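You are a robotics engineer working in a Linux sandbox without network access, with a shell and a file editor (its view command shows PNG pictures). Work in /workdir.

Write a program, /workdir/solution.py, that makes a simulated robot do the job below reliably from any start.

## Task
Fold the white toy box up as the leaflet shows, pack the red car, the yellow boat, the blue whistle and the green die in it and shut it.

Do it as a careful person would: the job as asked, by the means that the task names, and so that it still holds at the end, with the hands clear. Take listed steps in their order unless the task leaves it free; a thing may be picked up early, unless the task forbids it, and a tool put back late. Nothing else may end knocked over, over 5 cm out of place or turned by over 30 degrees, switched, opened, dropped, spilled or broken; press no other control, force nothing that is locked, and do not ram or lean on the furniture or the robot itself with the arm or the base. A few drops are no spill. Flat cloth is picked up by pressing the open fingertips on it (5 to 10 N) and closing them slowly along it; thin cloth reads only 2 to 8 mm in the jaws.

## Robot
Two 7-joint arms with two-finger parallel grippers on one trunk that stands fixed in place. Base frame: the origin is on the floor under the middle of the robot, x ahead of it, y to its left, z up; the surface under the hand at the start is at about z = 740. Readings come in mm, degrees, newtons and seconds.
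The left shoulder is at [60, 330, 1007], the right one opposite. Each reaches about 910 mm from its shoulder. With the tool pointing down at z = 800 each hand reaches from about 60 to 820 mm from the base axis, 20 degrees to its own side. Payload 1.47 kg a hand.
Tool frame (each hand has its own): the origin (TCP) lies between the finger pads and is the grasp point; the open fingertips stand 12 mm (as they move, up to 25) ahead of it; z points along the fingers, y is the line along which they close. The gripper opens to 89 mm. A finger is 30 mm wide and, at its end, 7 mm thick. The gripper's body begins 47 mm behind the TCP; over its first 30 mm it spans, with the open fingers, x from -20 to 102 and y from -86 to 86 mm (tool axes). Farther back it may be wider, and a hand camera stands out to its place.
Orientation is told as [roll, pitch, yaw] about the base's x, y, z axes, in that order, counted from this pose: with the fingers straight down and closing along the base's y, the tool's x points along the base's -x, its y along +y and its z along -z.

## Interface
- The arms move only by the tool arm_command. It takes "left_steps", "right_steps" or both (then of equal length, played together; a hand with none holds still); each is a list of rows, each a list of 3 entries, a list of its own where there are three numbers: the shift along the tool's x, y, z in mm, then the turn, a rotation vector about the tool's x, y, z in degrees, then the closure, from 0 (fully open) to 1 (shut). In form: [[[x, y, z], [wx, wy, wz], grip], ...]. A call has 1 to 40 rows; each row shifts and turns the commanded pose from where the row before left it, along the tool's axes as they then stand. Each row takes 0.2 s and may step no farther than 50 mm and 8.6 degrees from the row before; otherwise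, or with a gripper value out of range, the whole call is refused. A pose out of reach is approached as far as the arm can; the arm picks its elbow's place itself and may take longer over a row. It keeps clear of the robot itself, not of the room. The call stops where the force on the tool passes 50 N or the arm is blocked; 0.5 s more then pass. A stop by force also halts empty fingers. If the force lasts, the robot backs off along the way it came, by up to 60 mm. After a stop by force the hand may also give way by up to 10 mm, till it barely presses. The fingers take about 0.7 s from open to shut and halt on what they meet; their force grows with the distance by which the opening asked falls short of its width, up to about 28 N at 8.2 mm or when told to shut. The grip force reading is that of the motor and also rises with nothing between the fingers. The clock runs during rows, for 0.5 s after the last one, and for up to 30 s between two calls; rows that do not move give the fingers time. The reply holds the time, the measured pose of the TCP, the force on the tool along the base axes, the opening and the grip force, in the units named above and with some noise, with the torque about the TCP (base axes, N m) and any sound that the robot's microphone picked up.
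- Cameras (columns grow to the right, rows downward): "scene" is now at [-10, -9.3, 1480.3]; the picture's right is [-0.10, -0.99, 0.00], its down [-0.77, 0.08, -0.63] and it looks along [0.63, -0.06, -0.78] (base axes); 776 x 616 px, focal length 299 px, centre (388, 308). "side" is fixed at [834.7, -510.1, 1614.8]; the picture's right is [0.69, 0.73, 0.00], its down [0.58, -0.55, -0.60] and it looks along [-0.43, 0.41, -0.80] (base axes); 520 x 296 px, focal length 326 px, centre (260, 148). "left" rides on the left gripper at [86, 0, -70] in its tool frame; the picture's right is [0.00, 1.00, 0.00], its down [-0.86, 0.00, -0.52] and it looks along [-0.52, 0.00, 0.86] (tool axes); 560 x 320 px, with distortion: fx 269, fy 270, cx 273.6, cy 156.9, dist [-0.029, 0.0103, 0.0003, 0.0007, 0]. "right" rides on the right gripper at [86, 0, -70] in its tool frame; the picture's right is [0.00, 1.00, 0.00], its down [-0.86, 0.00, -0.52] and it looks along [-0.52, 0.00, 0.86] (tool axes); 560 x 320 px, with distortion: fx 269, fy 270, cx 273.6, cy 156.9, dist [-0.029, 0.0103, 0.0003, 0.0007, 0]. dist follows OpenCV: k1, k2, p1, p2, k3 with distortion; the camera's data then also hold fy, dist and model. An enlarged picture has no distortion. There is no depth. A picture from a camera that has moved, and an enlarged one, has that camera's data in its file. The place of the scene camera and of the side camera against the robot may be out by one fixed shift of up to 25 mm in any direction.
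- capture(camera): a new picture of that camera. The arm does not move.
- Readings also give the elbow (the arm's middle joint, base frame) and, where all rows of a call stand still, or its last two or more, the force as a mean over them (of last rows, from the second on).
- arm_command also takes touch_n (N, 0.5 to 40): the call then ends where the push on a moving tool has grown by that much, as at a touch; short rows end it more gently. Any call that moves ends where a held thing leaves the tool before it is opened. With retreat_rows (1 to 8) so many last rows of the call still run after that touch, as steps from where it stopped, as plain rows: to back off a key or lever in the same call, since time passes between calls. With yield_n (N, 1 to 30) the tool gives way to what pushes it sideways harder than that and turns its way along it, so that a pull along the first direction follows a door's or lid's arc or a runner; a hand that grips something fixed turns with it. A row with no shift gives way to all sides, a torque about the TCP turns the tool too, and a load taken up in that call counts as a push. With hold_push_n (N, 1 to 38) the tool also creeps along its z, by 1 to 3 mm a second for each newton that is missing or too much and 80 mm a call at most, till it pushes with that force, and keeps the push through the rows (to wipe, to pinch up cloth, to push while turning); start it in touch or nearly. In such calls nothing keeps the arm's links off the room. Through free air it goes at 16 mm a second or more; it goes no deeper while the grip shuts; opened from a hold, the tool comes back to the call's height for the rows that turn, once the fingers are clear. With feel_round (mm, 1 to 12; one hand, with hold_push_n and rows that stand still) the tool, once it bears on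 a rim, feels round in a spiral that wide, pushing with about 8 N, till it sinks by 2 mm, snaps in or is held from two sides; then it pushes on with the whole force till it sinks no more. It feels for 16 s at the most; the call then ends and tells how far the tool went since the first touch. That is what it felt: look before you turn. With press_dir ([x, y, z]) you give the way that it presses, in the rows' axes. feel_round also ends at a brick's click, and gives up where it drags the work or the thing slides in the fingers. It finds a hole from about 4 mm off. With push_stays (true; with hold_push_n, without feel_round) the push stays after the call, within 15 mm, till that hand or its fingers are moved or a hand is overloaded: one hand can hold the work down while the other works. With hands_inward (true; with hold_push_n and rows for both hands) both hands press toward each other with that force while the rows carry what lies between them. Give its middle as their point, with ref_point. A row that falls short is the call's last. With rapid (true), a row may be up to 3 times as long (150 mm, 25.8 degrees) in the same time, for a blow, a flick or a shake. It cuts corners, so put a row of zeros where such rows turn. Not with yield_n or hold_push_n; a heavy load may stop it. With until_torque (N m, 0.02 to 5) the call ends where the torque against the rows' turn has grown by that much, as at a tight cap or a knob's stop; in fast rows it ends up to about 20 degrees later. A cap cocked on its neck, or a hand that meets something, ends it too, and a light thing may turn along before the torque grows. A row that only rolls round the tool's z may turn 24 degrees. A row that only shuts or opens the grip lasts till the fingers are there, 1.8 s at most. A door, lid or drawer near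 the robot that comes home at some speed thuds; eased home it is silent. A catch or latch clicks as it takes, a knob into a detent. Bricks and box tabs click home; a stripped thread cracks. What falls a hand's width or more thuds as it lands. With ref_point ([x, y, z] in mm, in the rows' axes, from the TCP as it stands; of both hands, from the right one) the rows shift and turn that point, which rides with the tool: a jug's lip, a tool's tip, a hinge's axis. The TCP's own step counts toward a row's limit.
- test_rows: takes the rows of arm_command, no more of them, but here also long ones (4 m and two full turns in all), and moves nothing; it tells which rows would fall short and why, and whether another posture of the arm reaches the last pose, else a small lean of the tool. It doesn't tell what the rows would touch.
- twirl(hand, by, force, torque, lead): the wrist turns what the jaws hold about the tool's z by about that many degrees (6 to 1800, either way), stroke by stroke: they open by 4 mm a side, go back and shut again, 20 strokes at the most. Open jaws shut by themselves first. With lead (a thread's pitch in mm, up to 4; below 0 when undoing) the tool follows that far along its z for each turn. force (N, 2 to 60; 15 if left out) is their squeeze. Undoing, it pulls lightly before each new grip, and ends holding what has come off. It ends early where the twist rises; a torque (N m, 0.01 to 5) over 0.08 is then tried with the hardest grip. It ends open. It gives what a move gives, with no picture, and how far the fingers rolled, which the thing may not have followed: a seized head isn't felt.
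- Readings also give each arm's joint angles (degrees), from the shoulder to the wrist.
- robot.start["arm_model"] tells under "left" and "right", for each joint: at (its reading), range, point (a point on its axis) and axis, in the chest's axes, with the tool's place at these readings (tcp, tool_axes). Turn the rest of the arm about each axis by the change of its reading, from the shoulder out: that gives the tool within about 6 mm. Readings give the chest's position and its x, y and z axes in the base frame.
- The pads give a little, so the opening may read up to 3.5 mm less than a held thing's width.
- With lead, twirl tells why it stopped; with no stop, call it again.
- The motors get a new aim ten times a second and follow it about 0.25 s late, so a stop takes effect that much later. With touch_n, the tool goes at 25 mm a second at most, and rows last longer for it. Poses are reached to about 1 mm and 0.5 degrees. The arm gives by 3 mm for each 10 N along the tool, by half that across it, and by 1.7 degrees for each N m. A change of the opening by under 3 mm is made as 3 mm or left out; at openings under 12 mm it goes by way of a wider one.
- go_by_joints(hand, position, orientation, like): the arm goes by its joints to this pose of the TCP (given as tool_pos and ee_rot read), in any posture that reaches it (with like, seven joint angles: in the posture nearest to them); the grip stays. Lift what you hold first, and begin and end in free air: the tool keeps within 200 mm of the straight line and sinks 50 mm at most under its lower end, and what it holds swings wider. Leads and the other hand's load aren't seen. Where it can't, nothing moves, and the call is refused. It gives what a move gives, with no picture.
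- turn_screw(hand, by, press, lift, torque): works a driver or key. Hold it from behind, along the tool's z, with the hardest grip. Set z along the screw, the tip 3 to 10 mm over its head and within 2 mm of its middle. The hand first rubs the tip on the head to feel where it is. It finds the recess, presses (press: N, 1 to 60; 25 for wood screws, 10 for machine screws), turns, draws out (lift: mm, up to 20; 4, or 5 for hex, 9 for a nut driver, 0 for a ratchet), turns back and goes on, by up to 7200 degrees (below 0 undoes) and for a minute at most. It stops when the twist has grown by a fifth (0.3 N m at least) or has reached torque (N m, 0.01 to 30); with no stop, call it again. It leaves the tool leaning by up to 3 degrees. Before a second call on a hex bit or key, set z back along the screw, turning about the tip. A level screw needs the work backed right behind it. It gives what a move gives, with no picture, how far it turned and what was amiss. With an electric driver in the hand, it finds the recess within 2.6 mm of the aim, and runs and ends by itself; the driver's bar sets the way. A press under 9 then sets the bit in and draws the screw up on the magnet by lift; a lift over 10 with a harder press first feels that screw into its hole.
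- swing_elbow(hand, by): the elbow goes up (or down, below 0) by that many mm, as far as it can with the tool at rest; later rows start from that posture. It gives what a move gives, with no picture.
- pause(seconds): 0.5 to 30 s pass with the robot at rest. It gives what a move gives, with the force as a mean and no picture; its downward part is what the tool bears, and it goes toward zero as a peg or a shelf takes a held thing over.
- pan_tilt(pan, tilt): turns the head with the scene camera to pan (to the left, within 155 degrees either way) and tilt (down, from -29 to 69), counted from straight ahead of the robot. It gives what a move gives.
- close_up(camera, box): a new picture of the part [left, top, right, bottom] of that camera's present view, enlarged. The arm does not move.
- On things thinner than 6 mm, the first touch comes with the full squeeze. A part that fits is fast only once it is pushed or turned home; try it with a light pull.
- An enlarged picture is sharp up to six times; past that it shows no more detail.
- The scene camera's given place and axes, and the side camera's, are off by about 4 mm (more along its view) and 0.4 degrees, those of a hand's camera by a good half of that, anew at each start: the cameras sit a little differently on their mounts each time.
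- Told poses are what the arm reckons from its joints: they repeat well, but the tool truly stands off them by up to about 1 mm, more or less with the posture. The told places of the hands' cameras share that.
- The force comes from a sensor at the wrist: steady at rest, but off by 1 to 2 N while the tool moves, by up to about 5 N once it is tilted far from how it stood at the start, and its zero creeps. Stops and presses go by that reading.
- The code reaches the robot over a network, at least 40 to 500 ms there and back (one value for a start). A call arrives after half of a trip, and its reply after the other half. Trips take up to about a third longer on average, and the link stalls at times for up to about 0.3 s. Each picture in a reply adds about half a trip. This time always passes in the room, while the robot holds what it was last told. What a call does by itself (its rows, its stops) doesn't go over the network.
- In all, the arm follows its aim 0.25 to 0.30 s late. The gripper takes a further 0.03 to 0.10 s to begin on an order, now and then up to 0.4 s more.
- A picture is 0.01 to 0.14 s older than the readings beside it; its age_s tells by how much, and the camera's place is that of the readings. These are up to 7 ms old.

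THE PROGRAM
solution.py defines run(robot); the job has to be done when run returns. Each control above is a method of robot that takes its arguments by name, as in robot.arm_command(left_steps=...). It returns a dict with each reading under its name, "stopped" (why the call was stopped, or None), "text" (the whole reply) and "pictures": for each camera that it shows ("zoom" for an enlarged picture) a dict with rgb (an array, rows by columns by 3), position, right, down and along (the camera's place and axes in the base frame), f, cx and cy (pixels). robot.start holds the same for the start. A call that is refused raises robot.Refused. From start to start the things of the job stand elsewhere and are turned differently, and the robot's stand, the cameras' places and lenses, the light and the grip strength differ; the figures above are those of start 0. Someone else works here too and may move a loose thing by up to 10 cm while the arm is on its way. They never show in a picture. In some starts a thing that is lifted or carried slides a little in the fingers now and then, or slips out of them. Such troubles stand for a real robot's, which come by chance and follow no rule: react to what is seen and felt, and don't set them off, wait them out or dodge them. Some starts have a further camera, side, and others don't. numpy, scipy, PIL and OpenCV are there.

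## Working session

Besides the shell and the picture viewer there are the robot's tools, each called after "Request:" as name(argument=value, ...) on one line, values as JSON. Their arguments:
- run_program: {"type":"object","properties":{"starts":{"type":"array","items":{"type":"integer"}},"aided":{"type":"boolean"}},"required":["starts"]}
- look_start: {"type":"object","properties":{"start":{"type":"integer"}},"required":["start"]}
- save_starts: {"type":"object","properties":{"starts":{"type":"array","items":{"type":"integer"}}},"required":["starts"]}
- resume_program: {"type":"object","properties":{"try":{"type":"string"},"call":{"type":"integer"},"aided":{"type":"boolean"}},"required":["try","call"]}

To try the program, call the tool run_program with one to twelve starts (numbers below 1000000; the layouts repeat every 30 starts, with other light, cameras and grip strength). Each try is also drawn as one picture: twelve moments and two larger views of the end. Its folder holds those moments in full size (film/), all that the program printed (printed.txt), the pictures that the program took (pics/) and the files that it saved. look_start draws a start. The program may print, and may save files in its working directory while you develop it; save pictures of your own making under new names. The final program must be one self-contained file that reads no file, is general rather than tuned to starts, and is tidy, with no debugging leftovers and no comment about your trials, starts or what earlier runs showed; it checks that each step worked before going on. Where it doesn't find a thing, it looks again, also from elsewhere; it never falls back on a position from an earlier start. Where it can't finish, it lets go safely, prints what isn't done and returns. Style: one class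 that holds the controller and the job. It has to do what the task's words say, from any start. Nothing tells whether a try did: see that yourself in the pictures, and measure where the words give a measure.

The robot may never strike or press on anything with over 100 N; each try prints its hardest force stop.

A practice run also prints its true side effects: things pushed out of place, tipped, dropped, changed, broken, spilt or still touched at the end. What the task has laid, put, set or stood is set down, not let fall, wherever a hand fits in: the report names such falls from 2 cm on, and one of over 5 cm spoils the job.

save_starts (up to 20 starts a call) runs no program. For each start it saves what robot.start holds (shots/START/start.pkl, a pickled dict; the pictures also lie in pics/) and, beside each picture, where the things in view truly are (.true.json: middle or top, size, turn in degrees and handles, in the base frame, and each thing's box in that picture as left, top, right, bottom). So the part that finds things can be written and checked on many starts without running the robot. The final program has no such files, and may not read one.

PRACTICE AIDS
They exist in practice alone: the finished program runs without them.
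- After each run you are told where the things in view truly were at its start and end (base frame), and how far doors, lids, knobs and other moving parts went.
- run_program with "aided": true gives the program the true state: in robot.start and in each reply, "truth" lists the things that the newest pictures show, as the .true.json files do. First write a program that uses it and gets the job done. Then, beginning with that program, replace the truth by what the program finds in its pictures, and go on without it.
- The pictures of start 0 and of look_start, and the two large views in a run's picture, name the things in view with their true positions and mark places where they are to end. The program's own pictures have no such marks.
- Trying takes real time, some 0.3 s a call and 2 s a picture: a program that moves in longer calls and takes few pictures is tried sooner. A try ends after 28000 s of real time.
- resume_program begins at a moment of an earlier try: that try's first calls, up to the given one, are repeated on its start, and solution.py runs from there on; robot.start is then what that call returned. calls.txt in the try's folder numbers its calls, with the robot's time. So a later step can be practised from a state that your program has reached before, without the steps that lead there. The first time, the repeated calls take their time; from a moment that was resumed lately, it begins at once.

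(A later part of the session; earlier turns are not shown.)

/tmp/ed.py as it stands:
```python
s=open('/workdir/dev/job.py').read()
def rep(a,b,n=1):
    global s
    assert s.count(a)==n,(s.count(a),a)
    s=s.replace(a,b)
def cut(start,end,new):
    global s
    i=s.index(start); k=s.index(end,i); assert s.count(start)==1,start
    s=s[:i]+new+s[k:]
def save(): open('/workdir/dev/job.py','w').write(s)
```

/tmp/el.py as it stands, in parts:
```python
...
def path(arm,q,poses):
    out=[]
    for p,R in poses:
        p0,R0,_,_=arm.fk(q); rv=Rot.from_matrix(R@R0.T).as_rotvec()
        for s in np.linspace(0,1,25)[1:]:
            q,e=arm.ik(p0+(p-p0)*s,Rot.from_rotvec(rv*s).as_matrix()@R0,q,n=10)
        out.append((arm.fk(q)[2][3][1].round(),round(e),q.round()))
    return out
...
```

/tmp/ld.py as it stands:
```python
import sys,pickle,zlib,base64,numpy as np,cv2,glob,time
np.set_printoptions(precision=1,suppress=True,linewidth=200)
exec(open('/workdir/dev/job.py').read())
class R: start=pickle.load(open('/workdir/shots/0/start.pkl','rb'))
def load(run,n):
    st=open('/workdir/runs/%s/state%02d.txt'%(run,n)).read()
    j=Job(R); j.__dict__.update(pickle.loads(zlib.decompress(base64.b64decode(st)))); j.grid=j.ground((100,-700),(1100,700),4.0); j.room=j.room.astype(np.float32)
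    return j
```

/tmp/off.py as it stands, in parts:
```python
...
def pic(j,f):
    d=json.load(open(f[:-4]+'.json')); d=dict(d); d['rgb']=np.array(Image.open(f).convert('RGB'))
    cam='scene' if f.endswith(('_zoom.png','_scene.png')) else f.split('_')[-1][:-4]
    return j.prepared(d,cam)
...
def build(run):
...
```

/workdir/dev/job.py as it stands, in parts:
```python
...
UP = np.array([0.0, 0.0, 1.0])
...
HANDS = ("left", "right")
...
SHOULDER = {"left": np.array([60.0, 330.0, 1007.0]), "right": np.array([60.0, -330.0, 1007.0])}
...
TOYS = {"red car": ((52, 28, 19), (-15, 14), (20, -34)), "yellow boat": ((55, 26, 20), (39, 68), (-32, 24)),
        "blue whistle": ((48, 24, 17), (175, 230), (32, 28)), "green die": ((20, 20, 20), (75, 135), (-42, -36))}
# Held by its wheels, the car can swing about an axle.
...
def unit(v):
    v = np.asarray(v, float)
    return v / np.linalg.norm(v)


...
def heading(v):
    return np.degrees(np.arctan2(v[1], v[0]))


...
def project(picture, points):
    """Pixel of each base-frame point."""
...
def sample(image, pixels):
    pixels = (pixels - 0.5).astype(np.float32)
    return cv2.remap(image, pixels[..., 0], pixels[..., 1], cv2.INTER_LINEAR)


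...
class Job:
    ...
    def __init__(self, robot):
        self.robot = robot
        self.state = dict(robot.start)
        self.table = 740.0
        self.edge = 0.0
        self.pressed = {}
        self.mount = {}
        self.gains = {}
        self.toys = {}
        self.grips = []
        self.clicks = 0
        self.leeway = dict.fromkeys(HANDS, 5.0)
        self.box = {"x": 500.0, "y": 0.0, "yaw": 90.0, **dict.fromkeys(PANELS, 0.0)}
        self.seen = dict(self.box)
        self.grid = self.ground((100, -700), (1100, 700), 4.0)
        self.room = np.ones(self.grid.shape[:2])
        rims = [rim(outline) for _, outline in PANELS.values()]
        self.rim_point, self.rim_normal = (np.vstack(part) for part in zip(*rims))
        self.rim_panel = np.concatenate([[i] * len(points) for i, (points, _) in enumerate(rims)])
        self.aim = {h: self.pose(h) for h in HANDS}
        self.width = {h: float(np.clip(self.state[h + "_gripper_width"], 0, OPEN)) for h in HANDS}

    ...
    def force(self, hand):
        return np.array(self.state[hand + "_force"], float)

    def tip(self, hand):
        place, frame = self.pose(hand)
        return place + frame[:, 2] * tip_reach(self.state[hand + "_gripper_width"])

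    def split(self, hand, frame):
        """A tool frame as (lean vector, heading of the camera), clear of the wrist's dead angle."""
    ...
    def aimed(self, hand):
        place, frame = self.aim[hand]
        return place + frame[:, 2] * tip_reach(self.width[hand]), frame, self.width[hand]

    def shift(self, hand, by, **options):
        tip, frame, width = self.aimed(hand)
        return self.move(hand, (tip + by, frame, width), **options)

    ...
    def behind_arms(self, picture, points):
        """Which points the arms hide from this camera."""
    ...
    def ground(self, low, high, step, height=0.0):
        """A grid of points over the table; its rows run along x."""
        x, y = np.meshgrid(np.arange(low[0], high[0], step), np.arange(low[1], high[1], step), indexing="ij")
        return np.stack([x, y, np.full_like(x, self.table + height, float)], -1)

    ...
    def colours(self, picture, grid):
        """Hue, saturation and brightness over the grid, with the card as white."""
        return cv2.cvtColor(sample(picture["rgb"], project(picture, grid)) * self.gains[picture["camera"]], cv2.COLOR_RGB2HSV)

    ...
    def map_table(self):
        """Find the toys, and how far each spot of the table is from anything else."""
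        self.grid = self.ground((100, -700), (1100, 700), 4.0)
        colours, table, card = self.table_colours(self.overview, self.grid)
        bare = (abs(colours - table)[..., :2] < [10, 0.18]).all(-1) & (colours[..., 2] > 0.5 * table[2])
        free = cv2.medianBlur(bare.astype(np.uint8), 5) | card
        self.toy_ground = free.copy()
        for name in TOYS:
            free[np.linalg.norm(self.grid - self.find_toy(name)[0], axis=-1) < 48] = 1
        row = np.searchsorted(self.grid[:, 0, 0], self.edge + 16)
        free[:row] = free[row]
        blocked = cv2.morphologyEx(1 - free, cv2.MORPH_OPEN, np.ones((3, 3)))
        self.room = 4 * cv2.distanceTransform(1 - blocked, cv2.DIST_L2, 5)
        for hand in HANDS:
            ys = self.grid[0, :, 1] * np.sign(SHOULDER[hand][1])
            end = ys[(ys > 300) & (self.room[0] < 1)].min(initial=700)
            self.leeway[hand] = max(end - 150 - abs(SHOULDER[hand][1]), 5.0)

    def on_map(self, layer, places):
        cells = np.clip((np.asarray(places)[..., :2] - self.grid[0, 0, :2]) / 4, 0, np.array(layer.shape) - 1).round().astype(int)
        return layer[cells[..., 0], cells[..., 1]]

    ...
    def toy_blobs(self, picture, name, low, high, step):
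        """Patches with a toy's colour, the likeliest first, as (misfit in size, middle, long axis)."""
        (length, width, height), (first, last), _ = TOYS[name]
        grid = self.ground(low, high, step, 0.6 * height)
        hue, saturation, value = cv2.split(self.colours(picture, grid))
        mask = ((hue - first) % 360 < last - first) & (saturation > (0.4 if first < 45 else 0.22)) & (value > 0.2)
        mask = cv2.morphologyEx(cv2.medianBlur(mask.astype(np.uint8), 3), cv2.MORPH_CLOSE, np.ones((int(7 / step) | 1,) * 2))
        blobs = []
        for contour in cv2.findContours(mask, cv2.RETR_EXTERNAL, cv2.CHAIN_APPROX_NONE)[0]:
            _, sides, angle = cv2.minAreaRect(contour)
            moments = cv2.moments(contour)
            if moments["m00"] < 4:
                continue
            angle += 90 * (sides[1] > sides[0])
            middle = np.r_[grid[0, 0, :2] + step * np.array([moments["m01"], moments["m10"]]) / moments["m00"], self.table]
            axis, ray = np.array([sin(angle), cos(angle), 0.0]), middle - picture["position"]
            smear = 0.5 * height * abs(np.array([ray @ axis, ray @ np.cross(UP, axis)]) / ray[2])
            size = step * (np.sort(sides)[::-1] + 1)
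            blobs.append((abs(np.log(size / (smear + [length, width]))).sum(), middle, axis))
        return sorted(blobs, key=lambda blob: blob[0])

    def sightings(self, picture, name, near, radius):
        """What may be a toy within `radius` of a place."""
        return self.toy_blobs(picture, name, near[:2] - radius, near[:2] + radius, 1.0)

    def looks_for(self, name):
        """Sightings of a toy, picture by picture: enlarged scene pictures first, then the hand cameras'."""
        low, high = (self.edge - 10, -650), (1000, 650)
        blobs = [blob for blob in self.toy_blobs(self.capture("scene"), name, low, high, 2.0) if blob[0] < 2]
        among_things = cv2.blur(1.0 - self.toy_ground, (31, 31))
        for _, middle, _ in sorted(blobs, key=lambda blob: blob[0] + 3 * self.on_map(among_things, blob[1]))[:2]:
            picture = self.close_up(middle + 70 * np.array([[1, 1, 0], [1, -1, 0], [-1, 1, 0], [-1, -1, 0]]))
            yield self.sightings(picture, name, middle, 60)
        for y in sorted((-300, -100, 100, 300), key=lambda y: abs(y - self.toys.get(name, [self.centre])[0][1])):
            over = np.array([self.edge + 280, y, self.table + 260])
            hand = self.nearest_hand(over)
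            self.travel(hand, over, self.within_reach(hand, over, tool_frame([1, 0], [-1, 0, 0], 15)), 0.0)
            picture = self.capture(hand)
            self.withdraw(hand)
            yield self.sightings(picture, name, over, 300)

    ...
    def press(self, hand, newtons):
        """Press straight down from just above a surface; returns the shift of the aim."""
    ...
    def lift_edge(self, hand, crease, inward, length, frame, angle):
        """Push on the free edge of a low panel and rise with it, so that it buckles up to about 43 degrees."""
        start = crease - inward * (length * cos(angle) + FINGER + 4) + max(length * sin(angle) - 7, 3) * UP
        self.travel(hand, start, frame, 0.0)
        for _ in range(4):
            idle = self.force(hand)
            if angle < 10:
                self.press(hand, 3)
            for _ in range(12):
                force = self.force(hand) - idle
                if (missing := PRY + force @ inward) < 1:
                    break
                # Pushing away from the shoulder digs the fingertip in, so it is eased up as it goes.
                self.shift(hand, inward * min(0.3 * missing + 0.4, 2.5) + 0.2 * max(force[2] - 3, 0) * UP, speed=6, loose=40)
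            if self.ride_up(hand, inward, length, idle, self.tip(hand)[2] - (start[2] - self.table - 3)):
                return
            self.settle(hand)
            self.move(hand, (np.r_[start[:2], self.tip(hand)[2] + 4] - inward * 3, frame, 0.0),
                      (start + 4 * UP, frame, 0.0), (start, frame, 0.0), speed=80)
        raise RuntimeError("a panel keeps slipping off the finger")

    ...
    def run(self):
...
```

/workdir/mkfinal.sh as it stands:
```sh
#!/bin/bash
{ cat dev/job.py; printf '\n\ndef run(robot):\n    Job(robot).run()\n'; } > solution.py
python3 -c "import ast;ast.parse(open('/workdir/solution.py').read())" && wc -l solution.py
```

View /tmp/o.png

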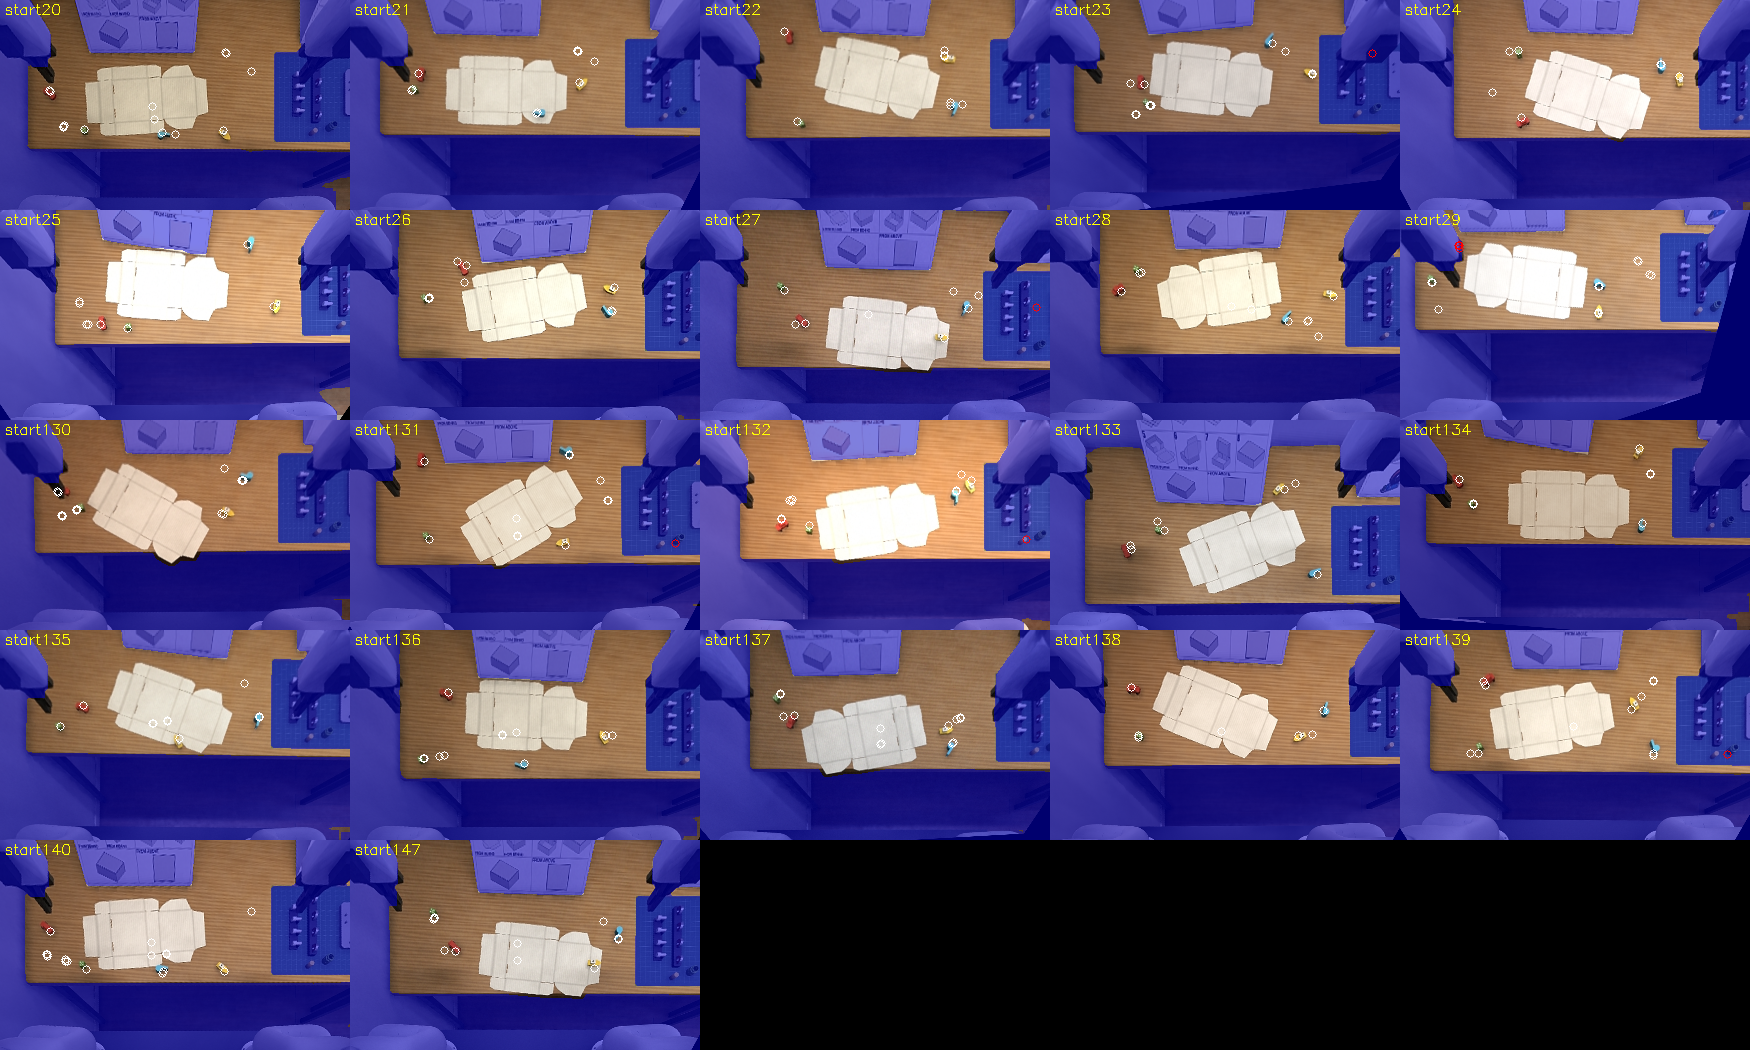

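```bash
cd /workdir; cat > /tmp/t3.py <<'E'
exec(open('/tmp/off.py').read())
from multiprocessing import Pool
import collections
TOYS['green die']=((20,20,20),(60,135),(-42,-36))
def go(run):
    j,fs=build(run); st=collections.defaultdict(list)
    for f in fs:
        p=pic(j,f); mid=p['position']+p['along']*(740-p['position'][2])/p['along'][2]
        kind=f.split('_')[-1][:-4]; kind='hand' if kind in HANDS else kind
        if kind=='zoom' and p['f']<1000: continue
        if len(st['green die',kind])>5 and len(st['yellow boat',kind])>5: continue
        for name in ('green die','yellow boat'):
            b=j.toy_blobs(p,name,(j.edge,-400),(900,560),2.0) if kind=='scene' else j.sightings(p,name,mid,60 if kind=='zoom' else 200)
            b=[x for x in b if x[1][1]>-400 and (name!='green die' or x[1][1]>200)]
            if b and b[0][0]<(1.5 if kind=='scene' else .65):
                c=j.colours(p,j.ground(b[0][1][:2]-11,b[0][1][:2]+11,1.0,12)).reshape(-1,3); c=c[(c[:,1]>.3)&(c[:,0]>38)&(c[:,2]>.2)]
                if len(c)>20: st[name,kind].append([*np.percentile(c[:,0],[25,75]),b[0][0]*100])
    return run[9:]+('*' if j.gains['scene'].max()*255<1.01 else '')+' '+' | '.join(' '.join('%s %d-%d/%d'%(k[0],*np.median(st[n,k],0)) for k in ('scene','zoom','hand') if st[n,k]) for n in ('green die','yellow boat'))
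runs=sorted(os.path.basename(r) for r in glob.glob('/workdir/runs/08[04]_*'))
print('\n'.join(Pool(6).map(go,runs)))
E
time python3 /tmp/t3.py 2>&1 | cut -c1-160
```

```text
20 s 78-95/16 h 80-96/9 | s 45-46/20 h 42-44/8
21 s 66-87/1 h 83-97/40 | s 43-45/23 h 43-44/11
22 s 59-82/6 h 82-95/9 | s 43-46/17 h 43-45/10
23 s 67-88/15 h 87-98/26 | s 44-46/18 h 45-46/21
24 s 66-89/16 h 89-99/12 | s 43-45/38
25* s 75-91/9 h 80-97/20 | s 48-59/90 h 43-44/13
26 s 70-92/7 h 85-96/22 | s 45-48/28 h 43-45/7
27 s 81-96/28 h 83-101/22 | s 44-47/40 h 43-45/11
28 s 74-89/8 h 86-98/10 | s 48-80/109
29* s 57-89/92 h 77-96/27 | s 43-47/16 h 43-46/26
130 s 63-85/19 h 78-97/13 | s 43-47/18 h 44-45/8
131 s 72-92/12 h 81-97/18 | s 43-46/22 z 42-45/9 h 43-45/9
132* s 56-73/46 h 79-92/13 | s 46-56/29 h 42-44/23
133 s 76-98/16 h 79-98/16 | s 43-45/26 h 43-45/8
134 s 74-91/17 h 80-97/27 | s 40-44/39 h 43-45/3
135 s 68-86/10 h 81-96/27 | s 41-44/36 h 42-44/13
136 s 77-94/18 h 88-99/36 | s 44-46/22 h 43-44/8
137 s 69-91/18 h 88-100/9 | s 43-46/23 h 44-46/24
138 s 75-95/15 h 84-99/18 | s 44-47/20 h 44-46/14
139 s 73-94/19 h 90-101/9 | s 44-47/22 h 43-44/8
140 s 78-98/11 h 82-97/28 | s 45-46/26 z 42-46/39 h 43-45/12
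147 s 79-95/24 h 82-99/31 | s 43-46/41 z 45-46/19 h 43-45/13
real	0m54.544s
user	1m36.475s
sys	0m9.004s
```

```bash
cd /workdir; cat > /tmp/e2.py <<'E'
exec(open('/tmp/ed.py').read())
rep('"green die": ((20, 20, 20), (75, 135), (-42, -36))','"green die": ((20, 20, 20), (62, 115), (-42, -36))')
rep("""        self.toy_ground = free.copy()
""","""        # Clutter is what is larger than a toy: 2 where it is seen, 1 where an arm hides what is there.
        self.clutter = cv2.morphologyEx(1 - free, cv2.MORPH_OPEN, np.ones((15, 15))) * (2 - self.behind_arms(self.overview, self.grid))
""")
rep("""        self.room = np.ones(self.grid.shape[:2])
""","""        self.room = np.ones(self.grid.shape[:2])
        self.clutter = np.zeros(self.grid.shape[:2])
""")
rep("""            blobs.append((abs(np.log(size / (smear + [length, width]))).sum(), middle, axis))
        return sorted(blobs, key=lambda blob: blob[0])
""","""            if self.may_lie_at(name, middle, picture["camera"]):
                blobs.append((abs(np.log(size / (smear + [length, width]))).sum(), middle, axis))
        return sorted(blobs, key=lambda blob: blob[0])

    def may_lie_at(self, name, place, camera):
        \"\"\"Other things have the toys' colours too, so a toy counts only on the open table or near where it was last seen.\"\"\"
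        in_the_open = self.on_map(self.clutter, place) < (1 if camera == "scene" else 2)
        return in_the_open or (name in self.toys and np.linalg.norm(place - self.toys[name][0]) < 120)
""")
rep("""        among_things = cv2.blur(1.0 - self.toy_ground, (31, 31))
        for _, middle, _ in sorted(blobs, key=lambda blob: blob[0] + 3 * self.on_map(among_things, blob[1]))[:2]:
""","""        for _, middle, _ in blobs[:3]:
""")
rep("""        for _ in range(4):
            idle = self.force(hand)
            if angle < 10:
                self.press(hand, 3)
""","""        arm = (start - SHOULDER[hand])[:2]
        cramped = np.linalg.norm(arm) < 335 and unit(arm) @ inward[:2] > 0.5
        for tries in range(4):
            idle = self.force(hand)
            if angle < 10:
                self.press(hand, 3)
                if cramped and tries < 2:
                    # So near the shoulder the fingertip would jam on the table, so it goes just clear of it.
                    self.shift(hand, UP * (self.tip(hand)[2] + 0.3 - self.aimed(hand)[0][2]), speed=30)
""")
save()
E
python3 /tmp/e2.py; grep -n "toy_ground" dev/job.py; cat > /tmp/t4.py <<'E'
exec(open('/tmp/off.py').read())
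from multiprocessing import Pool
old={}; exec(open('/workdir/dev/job_084.py').read(),old)
def go(run):
    j,fs=build(run)
    o=old['Job'](R); o.__dict__.update(j.__dict__)
    del j.behind_arms
    for h,s in (('left',1),('right',-1)):
        j.state.update({h+'_tool_pos':[400,313.5*s,1043],h+'_ee_rot':[0,0,180],h+'_elbow':[150,335*s,1290],h+'_gripper_width':60})
    j.find_toy=lambda n:(np.array([0,0,0.]),0); j.map_table()
    none={n:0 for n in TOYS}; many={n:0 for n in TOYS}; ns=0; diffs=[]; lost=[]; gained=[]
    for f in fs:
        p=pic(j,f); nm=f.split('/')[-1][:-4]
        if f.endswith('scene.png'):
            ns+=1
            for n in TOYS:
                b=[x for x in j.toy_blobs(p,n,(j.edge-10,-650),(1000,650),2.0) if x[0]<2]
                none[n]+=not b; many[n]=max(many[n],len(b))
            continue
        zoom=f.endswith('zoom.png')
        mid=p['position']+p['along']*(740-p['position'][2])/p['along'][2]
        for n in (TOYS if not zoom else ['green die']):
            a,b=[x.sightings(p,n,mid,110 if zoom else 300) for x in (j,o)]
            a,b=[x[0] if x and x[0][0]<.65 else None for x in (a,b)]
            if a and b: diffs.append((np.linalg.norm(a[1]-b[1]),abs((heading(a[2])-heading(b[2])+45)%90-45)) if not zoom else (np.linalg.norm(a[1]-b[1]),0))
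            elif a: gained.append('%s:%s%.1f(%d,%d)'%(nm,n[0],a[0],*a[1][:2]))
            elif b: lost.append('%s:%s%.1f(%d,%d)'%(nm,n[0],b[0],*b[1][:2]))
    return '%s n=%d none%s many%s d=%.1f/%.0f LOST %s GAIN %s'%(run[9:],ns,list(none.values()),list(many.values()),*np.max(diffs,0),' '.join(lost[:4]),' '.join(gained[:3]))
runs=sorted(os.path.basename(r) for r in glob.glob('/workdir/runs/08[04]_*'))
print('\n'.join(Pool(6).map(go,runs)))
E
time python3 /tmp/t4.py 2>&1 | cut -c1-230
```

```text
20 n=37 none[0, 0, 0, 0] many[1, 3, 1, 1] d=2.4/3 LOST  GAIN 
21 n=33 none[0, 0, 0, 0] many[1, 2, 1, 1] d=0.3/0 LOST  GAIN 
22 n=33 none[0, 0, 0, 0] many[1, 2, 1, 1] d=0.8/0 LOST  GAIN 
23 n=35 none[0, 0, 0, 0] many[1, 2, 1, 1] d=1.8/4 LOST  GAIN 
24 n=33 none[0, 0, 0, 0] many[1, 2, 1, 1] d=0.4/0 LOST  GAIN 
25 n=35 none[0, 0, 0, 0] many[1, 2, 1, 1] d=1.3/0 LOST  GAIN 
26 n=33 none[0, 0, 0, 0] many[1, 1, 1, 1] d=3.0/1 LOST  GAIN 
27 n=39 none[0, 0, 0, 0] many[1, 2, 1, 1] d=0.9/1 LOST 533_right:r0.5(551,-644) GAIN 
28 n=35 none[0, 0, 0, 0] many[1, 2, 1, 1] d=0.4/1 LOST  GAIN 
29 n=39 none[4, 0, 0, 0] many[1, 1, 1, 1] d=4.1/5 LOST 055_left:r0.2(787,460) 067_left:r0.2(787,460) 074_left:r0.2(787,460) 080_left:r0.0(785,461) GAIN 574_left:g0.1(652,575)
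130 n=33 none[0, 0, 0, 0] many[1, 2, 1, 1] d=1.0/8 LOST  GAIN 
131 n=33 none[0, 0, 0, 0] many[1, 1, 1, 1] d=1.9/1 LOST 474_right:g0.1(447,-602) GAIN 
132 n=33 none[0, 0, 0, 0] many[1, 2, 1, 3] d=3.7/9 LOST 497_right:y0.6(463,-605) GAIN 
133 n=35 none[0, 0, 0, 2] many[1, 2, 1, 1] d=1.7/2 LOST  GAIN 
134 n=31 none[0, 0, 0, 0] many[1, 2, 1, 1] d=2.9/4 LOST  GAIN 
135 n=33 none[0, 0, 0, 0] many[1, 2, 1, 1] d=1.8/1 LOST  GAIN 
136 n=37 none[0, 0, 0, 0] many[1, 2, 1, 1] d=0.3/1 LOST  GAIN 
137 n=35 none[0, 0, 0, 0] many[1, 2, 1, 1] d=0.1/1 LOST  GAIN 
138 n=31 none[0, 0, 0, 0] many[1, 1, 1, 1] d=1.0/1 LOST  GAIN 
139 n=37 none[0, 0, 0, 0] many[1, 2, 1, 1] d=0.7/1 LOST 100_right:g0.5(441,-609) GAIN 
140 n=35 none[0, 0, 0, 0] many[1, 1, 1, 1] d=4.3/8 LOST  GAIN 514_left:g0.3(488,505)
147 n=33 none[0, 0, 0, 0] many[1, 2, 1, 1] d=1.3/1 LOST  GAIN 
real	2m34.467s
user	4m6.892s
sys	0m55.317s
```

```bash
cd /workdir; cat > /tmp/e3.py <<'E'
exec(open('/tmp/ed.py').read())
rep("""        # Clutter is what is larger than a toy: 2 where it is seen, 1 where an arm hides what is there.
        self.clutter = cv2.morphologyEx(1 - free, cv2.MORPH_OPEN, np.ones((15, 15))) * (2 - self.behind_arms(self.overview, self.grid))
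""","""        # Clutter is what is larger than a toy. It counts 2, or only 1 where it may be one of the arms.
        arms = cv2.dilate(self.behind_arms(self.overview, self.grid).astype(np.uint8), np.ones((41, 41)))
        self.clutter = cv2.morphologyEx(1 - free, cv2.MORPH_OPEN, np.ones((15, 15))) * (2 - arms)
""")
save()
E
python3 /tmp/e3.py; cat > /tmp/t5.py <<'E'
exec(open('/tmp/off.py').read())
from multiprocessing import Pool
def go(run):
    j,fs=build(run)
    del j.behind_arms
    for h,s in (('left',1),('right',-1)):
        j.state.update({h+'_tool_pos':[400,313.5*s,1043],h+'_ee_rot':[0,0,180],h+'_elbow':[150,335*s,1290],h+'_gripper_width':60})
    j.find_toy=lambda n:(np.array([0,0,0.]),0); j.map_table()
    im=sample(j.overview['rgb'],project(j.overview,j.grid)).copy()
    im[j.clutter==2]=im[j.clutter==2]*0.5+[0,0,110]; im[j.clutter==1]=im[j.clutter==1]*0.6+[100,0,0]
    cv2.putText(im:=np.ascontiguousarray(im[:230][::-1,::-1]),run[4:],(4,14),0,.5,(255,255,0))
    print(run,j.on_map(j.clutter,[787,460]),j.on_map(j.clutter,[447,-602]),end='; ')
    return im
ims=Pool(4).map(go,['080_start29','084_start130','084_start131','084_start132'])
Image.fromarray(np.hstack(ims)).save('/tmp/o.png')
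E
python3 /tmp/t5.py
```

```text
084_start130 1 1; 084_start131 0 1; 080_start29 1 1; 084_start132 0 1; 
```

View /tmp/o.png

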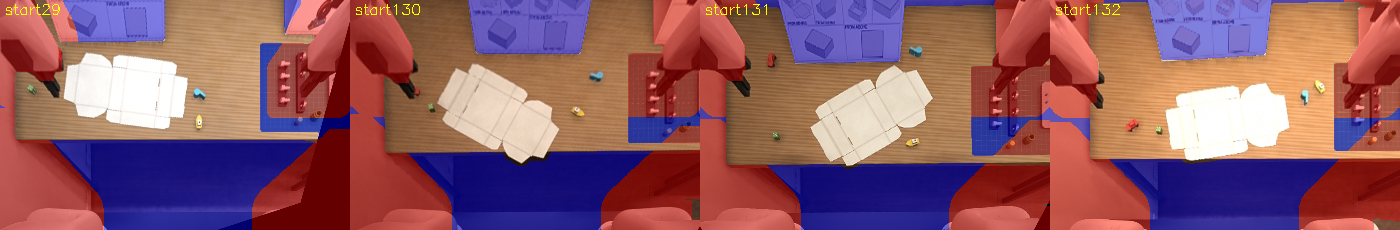

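```bash
cd /workdir; cat > /tmp/t6.py <<'E'
exec(open('/tmp/off.py').read())
for run in ['080_start29','084_start130','084_start131','084_start132','084_start139']:
    j,fs=build(run); del j.behind_arms
    for h,s in (('left',1),('right',-1)):
        j.state.update({h+'_tool_pos':[400,313.5*s,1043],h+'_ee_rot':[0,0,180],h+'_elbow':[150,335*s,1290],h+'_gripper_width':0})
    j.grid=j.ground((100,-700),(1100,700),4.0)
    d=4*cv2.distanceTransform(1-j.behind_arms(j.overview,j.grid).astype(np.uint8),cv2.DIST_C,3)
    print(run,[int(j.on_map(d,p)) for p in ([787,460],[652,471],[447,-602],[551,-644],[725,-588])])
E
python3 /tmp/t6.py; grep -m2 "go_by_joints" runs/083_start103/log.txt | cut -c1-100
```

```text
080_start29 [8, 0, 64, 88, 0]
084_start130 [20, 0, 56, 92, 0]
084_start131 [28, 8, 44, 96, 0]
084_start132 [36, 12, 44, 96, 0]
084_start139 [28, 8, 44, 96, 0]
1 4s go_by_joints l[ 399.6  313.7 1020.3] w88.9 e333 L[0 0 0] R[0 0 0]  box[416 -34 741] -160/0  
2 8s go_by_joints r[ 399.8 -313.9 1020.1] w88.9 e334 L[0 0 0] R[0 0 0]    
```

```bash
cd /workdir; sed -i 's/astype(np.uint8), np.ones((41, 41)))/astype(np.uint8), np.ones((11, 35)))/' dev/job.py; python3 /tmp/t5.py; echo; ./mkfinal.sh; python3 -m pyflakes solution.py 2>&1 | head -5; diff dev/job_084.py dev/job.py
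```

```text
084_start131 0 1; 080_start29 1 2; 084_start130 1 2; 084_start132 0 1; 
1452 solution.py
python3.13: No module named pyflakes
44c44
<         "blue whistle": ((48, 24, 17), (175, 230), (32, 28)), "green die": ((20, 20, 20), (75, 135), (-42, -36))}
---
>         "blue whistle": ((48, 24, 17), (175, 230), (32, 28)), "green die": ((20, 20, 20), (62, 115), (-42, -36))}
161a162
>         self.clutter = np.zeros(self.grid.shape[:2])
668c669,671
<         self.toy_ground = free.copy()
---
>         # Clutter is what is larger than a toy. It counts 2, or only 1 where it may be one of the arms.
>         arms = cv2.dilate(self.behind_arms(self.overview, self.grid).astype(np.uint8), np.ones((11, 35)))
>         self.clutter = cv2.morphologyEx(1 - free, cv2.MORPH_OPEN, np.ones((15, 15))) * (2 - arms)
703c706,707
<             blobs.append((abs(np.log(size / (smear + [length, width]))).sum(), middle, axis))
---
>             if self.may_lie_at(name, middle, picture["camera"]):
>                 blobs.append((abs(np.log(size / (smear + [length, width]))).sum(), middle, axis))
705a710,714
>     def may_lie_at(self, name, place, camera):
>         """Other things have the toys' colours too, so a toy counts only on the open table or near where it was last seen."""
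>         in_the_open = self.on_map(self.clutter, place) < (1 if camera == "scene" else 2)
>         return in_the_open or (name in self.toys and np.linalg.norm(place - self.toys[name][0]) < 120)
> 
714,715c723
<         among_things = cv2.blur(1.0 - self.toy_ground, (31, 31))
<         for _, middle, _ in sorted(blobs, key=lambda blob: blob[0] + 3 * self.on_map(among_things, blob[1]))[:2]:
---
>         for _, middle, _ in blobs[:3]:
1074c1082,1084
<         for _ in range(4):
---
>         arm = (start - SHOULDER[hand])[:2]
>         cramped = np.linalg.norm(arm) < 335 and unit(arm) @ inward[:2] > 0.5
>         for tries in range(4):
1077a1088,1090
>                 if cramped and tries < 2:
>                     # So near the shoulder the fingertip would jam on the table, so it goes just clear of it.
>                     self.shift(hand, UP * (self.tip(hand)[2] + 0.3 - self.aimed(hand)[0][2]), speed=30)
```

View /tmp/o.png

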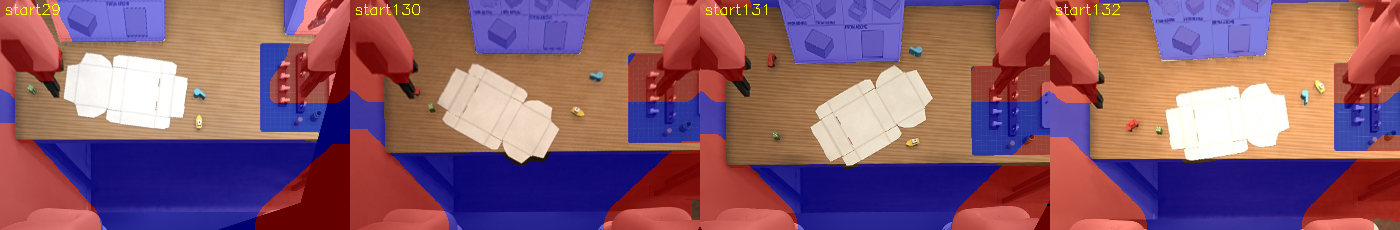

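```bash
cd /workdir; cp solution.py dev/final_086.py; cp dev/job.py dev/job_086.py; python3 - <<'E'
import ast,builtins
src=open('/workdir/solution.py').read(); t=ast.parse(src)
cls=[n for n in t.body if isinstance(n,ast.ClassDef)][0]
meths={n.name for n in cls.body if isinstance(n,ast.FunctionDef)}
attrs={n.attr for n in ast.walk(t) if isinstance(n,ast.Attribute) and isinstance(n.value,ast.Name) and n.value.id=='self' and isinstance(n.ctx,ast.Store)}
used={n.attr for n in ast.walk(t) if isinstance(n,ast.Attribute) and isinstance(n.value,ast.Name) and n.value.id=='self' and isinstance(n.ctx,ast.Load)}
print('unknown',used-meths-attrs,'unused',(meths|attrs)-used, max(len(l) for l in src.splitlines()))
E
```

```text
unknown set() unused {'__init__', 'run'} 146
```

Request:
run_program(starts=[120,121,124,126,143,145,149,160,163,170,177,193], aided=false)

```text
start 120: the program ran to its end; ended at 907 s after 493 calls; force stops 0; side effects: none; picture: runs/086_start120/film.png
truly, at the start (base frame, mm): white toy box middle [565.0, -50.0, 741.0], turned 146.0 degrees; red car middle [571.0, 210.0, 749.0], turned -88.0 degrees; white toy box inside top [564.0, -51.0, 742.0], turned 146.0 degrees; yellow boat middle [433.0, -435.0, 750.0], turned 126.0 degrees; blue whistle middle [682.0, -296.0, 748.0], turned -176.0 degrees; green die middle [551.0, 407.0, 750.0], turned 160.0 degrees; white toy box right front ear middle [529.0, 95.0, 741.0], turned to -0.0 degrees (shut 90.0, open 0.0); white toy box lid middle [456.0, -209.0, 741.0], turned to 0.0 degrees (shut 90.0, open 0.0); white toy box lid flap middle [405.0, -284.0, 741.0], turned to 0.0 degrees (shut 90.0, open 0.0); white toy box right side middle [472.0, 13.0, 741.0], turned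 to -0.0 degrees (shut 90.0, open 0.0); white toy box right lid wing middle [370.0, -154.0, 741.0], turned to 0.0 degrees (shut 90.0, open 0.0); white toy box back wall middle [510.0, -131.0, 741.0], turned to -0.0 degrees (shut 90.0, open 0.0); white toy box left lid wing middle [539.0, -270.0, 741.0], turned to 0.0 degrees (shut 90.0, open 0.0); white toy box right back ear middle [418.0, -68.0, 741.0], turned to 0.0 degrees (shut 90.0, open 0.0); white toy box left back ear middle [602.0, -194.0, 741.0], turned to 0.0 degrees (shut 90.0, open 0.0); white toy box front wall middle [620.0, 31.0, 741.0], turned to -0.0 degrees (shut 90.0, open 0.0)
truly, at the end (base frame, mm): white toy box middle [513.0, 56.0, 741.0], turned -179.0 degrees; red car middle [531.0, 91.0, 751.0], turned 4.0 degrees; white toy box inside top [513.0, 54.0, 742.0], turned -179.0 degrees; yellow boat middle [479.0, 49.0, 752.0], turned 88.0 degrees; blue whistle middle [546.0, 50.0, 750.0], turned 83.0 degrees; green die middle [470.0, 89.0, 752.0], turned 180.0 degrees; white toy box wall top middle [512.0, 126.0, 793.0], turned to 90.1 degrees (shut 90.0, open 0.0); white toy box right front ear middle [455.0, 125.0, 766.0], turned to 89.6 degrees (shut 90.0, open 0.0); white toy box lid flap middle [512.0, 119.0, 776.0], turned to 89.3 degrees (shut 90.0, open 0.0); white toy box front wall middle [512.0, 128.0, 767.0], turned to 89.5 degrees (shut 90.0, open 0.0); white toy box inner wall middle [512.0, 123.0, 767.0], turned to 89.1 degrees (shut 90.0, open 0.0); white toy box left front ear middle [569.0, 126.0, 767.0], turned to 89.6 degrees (shut 90.0, open 0.0); white toy box right lid wing middle [430.0, 53.0, 776.0], turned to 90.3 degrees (shut 90.0, open 0.0); white toy box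 lid middle [513.0, 50.0, 796.0], turned to 90.3 degrees (shut 90.0, open 0.0); white toy box right side middle [427.0, 55.0, 767.0], turned to 90.7 degrees (shut 90.0, open 0.0); white axle pin middle [503.0, -590.0, 759.0], turned 0.0 degrees
truly, parts that move: white toy box right front ear turns from 90 (shut) to 0 (open) degrees: -0 at the start, -20.2 to 153.8 on the way, 89.6 at the end; white toy box lid turns from 90 (shut) to 0 (open) degrees: 0 at the start, -0.7 to 90.8 on the way, 90.3 at the end; white toy box lid flap turns from 90 (shut) to 0 (open) degrees: 0 at the start, 0 to 138.1 on the way, 89.3 at the end; white toy box right side turns from 90 (shut) to 0 (open) degrees: -0 at the start, -0 to 146.3 on the way, 90.7 at the end; white toy box right lid wing turns from 90 (shut) to 0 (open) degrees: 0 at the start, 0 to 152.3 on the way, 90.3 at the end; white toy box back wall turns from 90 (shut) to 0 (open) degrees: -0 at the start, -0.8 to 90.5 on the way, 87.6 at the end; white toy box left lid wing turns from 90 (shut) to 0 (open) degrees: 0 at the start, 0 to 154.5 on the way, 91.1 at the end; white toy box right back ear turns from 90 (shut) to 0 (open) degrees: 0 at the start, -20.1 to 153.3 on the way, 89.6 at the end
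The box is folded, packed and shut.

start 121: the program ran to its end; ended at 933 s after 487 calls; force stops 0; side effects: none; picture: runs/086_start121/film.png
truly, at the start (base frame, mm): white toy box middle [557.0, 73.0, 741.0], turned 179.0 degrees; red car middle [514.0, 417.0, 749.0], turned -73.0 degrees; white toy box inside top [557.0, 72.0, 742.0], turned 179.0 degrees; yellow boat middle [820.0, -345.0, 750.0], turned -41.0 degrees; blue whistle middle [647.0, -408.0, 748.0], turned -94.0 degrees; green die middle [678.0, 366.0, 750.0], turned 95.0 degrees; white toy box right lid wing middle [450.0, -121.0, 741.0], turned to 0.0 degrees (shut 90.0, open 0.0); white toy box inner wall middle [561.0, 227.0, 741.0], turned to -0.0 degrees (shut 90.0, open 0.0); white toy box right front ear middle [448.0, 174.0, 741.0], turned to -0.0 degrees (shut 90.0, open 0.0); white toy box wall top middle [560.0, 199.0, 741.0], turned to -0.0 degrees (shut 90.0, open 0.0); white toy box front wall middle [559.0, 171.0, 741.0], turned to -0.0 degrees (shut 90.0, open 0.0); white toy box lid flap middle [550.0, -210.0, 741.0], turned to 0.0 degrees (shut 90.0, open 0.0); white toy box lid middle [552.0, -120.0, 741.0], turned to 0.0 degrees (shut 90.0, open 0.0); white toy box right back ear middle [443.0, -22.0, 741.0], turned to 0.0 degrees (shut 90.0, open 0.0); white toy box right side middle [445.0, 75.0, 741.0], turned to -0.0 degrees (shut 90.0, open 0.0); white toy box back wall middle [555.0, -25.0, 741.0], turned to -0.0 degrees (shut 90.0, open 0.0)
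truly, at the end (base frame, mm): white toy box middle [514.0, 61.0, 741.0], turned 180.0 degrees; red car middle [538.0, 96.0, 751.0], turned -1.0 degrees; yellow boat middle [484.0, 44.0, 752.0], turned -92.0 degrees; blue whistle middle [549.0, 29.0, 750.0], turned -97.0 degrees; green die middle [470.0, 95.0, 752.0], turned 89.0 degrees; white toy box wall top middle [514.0, 131.0, 793.0], turned to 90.5 degrees (shut 90.0, open 0.0); white toy box front wall middle [514.0, 133.0, 767.0], turned to 89.5 degrees (shut 90.0, open 0.0); white toy box inner wall middle [514.0, 128.0, 767.0], turned to 88.7 degrees (shut 90.0, open 0.0); white toy box lid flap middle [514.0, 125.0, 769.0], turned to 86.7 degrees (shut 90.0, open 0.0); white toy box left front ear middle [571.0, 131.0, 767.0], turned to 89.6 degrees (shut 90.0, open 0.0); white toy box right lid wing middle [431.0, 59.0, 772.0], turned to 90.5 degrees (shut 90.0, open 0.0); white toy box right side middle [428.0, 61.0, 767.0], turned to 90.1 degrees (shut 90.0, open 0.0); white toy box lid middle [514.0, 55.0, 792.0], turned to 93.2 degrees (shut 90.0, open 0.0); white axle pin middle [553.0, -590.0, 759.0], turned 0.0 degrees; white toy box back wall middle [514.0, -12.0, 767.0], turned to 87.7 degrees (shut 90.0, open 0.0); white toy box left lid wing middle [596.0, 58.0, 772.0], turned to 91.4 degrees (shut 90.0, open 0.0)
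truly, parts that move: white toy box right lid wing turns from 90 (shut) to 0 (open) degrees: 0 at the start, -0.3 to 153.5 on the way, 90.5 at the end; white toy box inner wall turns from 90 (shut) to 0 (open) degrees: -0 at the start, -0 to 132.6 on the way, 88.7 at the end; white toy box right front ear turns from 90 (shut) to 0 (open) degrees: -0 at the start, -27.7 to 152 on the way, 89.6 at the end; white toy box wall top turns from 90 (shut) to 0 (open) degrees: -0 at the start, -2.9 to 91.5 on the way, 90.5 at the end; white toy box front wall turns from 90 (shut) to 0 (open) degrees: -0 at the start, -0.1 to 91 on the way, 89.5 at the end; white toy box lid flap turns from 90 (shut) to 0 (open) degrees: 0 at the start, 0 to 137.3 on the way, 86.7 at the end; white toy box lid turns from 90 (shut) to 0 (open) degrees: 0 at the start, -0.9 to 93.2 on the way, 93.2 at the end; white toy box right back ear turns from 90 (shut) to 0 (open) degrees: 0 at the start, -27.7 to 152.8 on the way, 89.5 at the end
The box is folded, packed and shut.

start 124: the program ran to its end; ended at 906 s after 534 calls; force stops 0; side effects: none; picture: runs/086_start124/film.png
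truly, at the start (base frame, mm): white toy box middle [528.0, -16.0, 741.0], turned -5.0 degrees; red car middle [402.0, 342.0, 749.0], turned -80.0 degrees; white toy box inside top [528.0, -15.0, 742.0], turned -5.0 degrees; yellow boat middle [594.0, -256.0, 750.0], turned -21.0 degrees; blue whistle middle [733.0, -248.0, 748.0], turned 135.0 degrees; green die middle [527.0, 325.0, 750.0], turned -95.0 degrees; white toy box lid flap middle [553.0, 266.0, 741.0], turned to 0.0 degrees (shut 90.0, open 0.0); white toy box lid middle [545.0, 176.0, 741.0], turned to 0.0 degrees (shut 90.0, open 0.0); white toy box right lid wing middle [647.0, 170.0, 741.0], turned to 0.0 degrees (shut 90.0, open 0.0); white toy box left lid wing middle [443.0, 189.0, 741.0], turned to 0.0 degrees (shut 90.0, open 0.0); white toy box left front ear middle [407.0, -104.0, 741.0], turned to -0.0 degrees (shut 90.0, open 0.0); white toy box inner wall middle [513.0, -170.0, 741.0], turned to -0.0 degrees (shut 90.0, open 0.0); white toy box wall top middle [516.0, -142.0, 741.0], turned to -0.0 degrees (shut 90.0, open 0.0); white toy box back wall middle [536.0, 82.0, 741.0], turned to -0.0 degrees (shut 90.0, open 0.0); white toy box front wall middle [519.0, -114.0, 741.0], turned to -0.0 degrees (shut 90.0, open 0.0); white toy box right back ear middle [648.0, 71.0, 741.0], turned to 0.0 degrees (shut 90.0, open 0.0)
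truly, at the end (base frame, mm): white toy box middle [483.0, -62.0, 741.0], turned 1.0 degrees; red car middle [503.0, -101.0, 751.0], turned 0.0 degrees; white toy box inside top [483.0, -61.0, 742.0], turned 1.0 degrees; yellow boat middle [449.0, -37.0, 752.0], turned -87.0 degrees; blue whistle middle [523.0, -28.0, 750.0], turned 62.0 degrees; green die middle [442.0, -98.0, 752.0], turned 0.0 degrees; white toy box wall top middle [484.0, -132.0, 793.0], turned to 88.7 degrees (shut 90.0, open 0.0); white toy box left front ear middle [427.0, -132.0, 767.0], turned to 89.6 degrees (shut 90.0, open 0.0); white toy box front wall middle [484.0, -134.0, 767.0], turned to 89.5 degrees (shut 90.0, open 0.0); white toy box inner wall middle [484.0, -129.0, 767.0], turned to 90.5 degrees (shut 90.0, open 0.0); white toy box lid flap middle [484.0, -126.0, 767.0], turned to 86.1 degrees (shut 90.0, open 0.0); white axle pin middle [503.0, -490.0, 759.0], turned 0.0 degrees; white toy box right front ear middle [541.0, -131.0, 767.0], turned to 89.6 degrees (shut 90.0, open 0.0); white axle pin middle [551.0, -490.0, 759.0], turned 180.0 degrees; white toy box lid middle [483.0, -57.0, 791.0], turned to 93.8 degrees (shut 90.0, open 0.0); white toy box left lid wing middle [401.0, -60.0, 771.0], turned to 91.1 degrees (shut 90.0, open 0.0)
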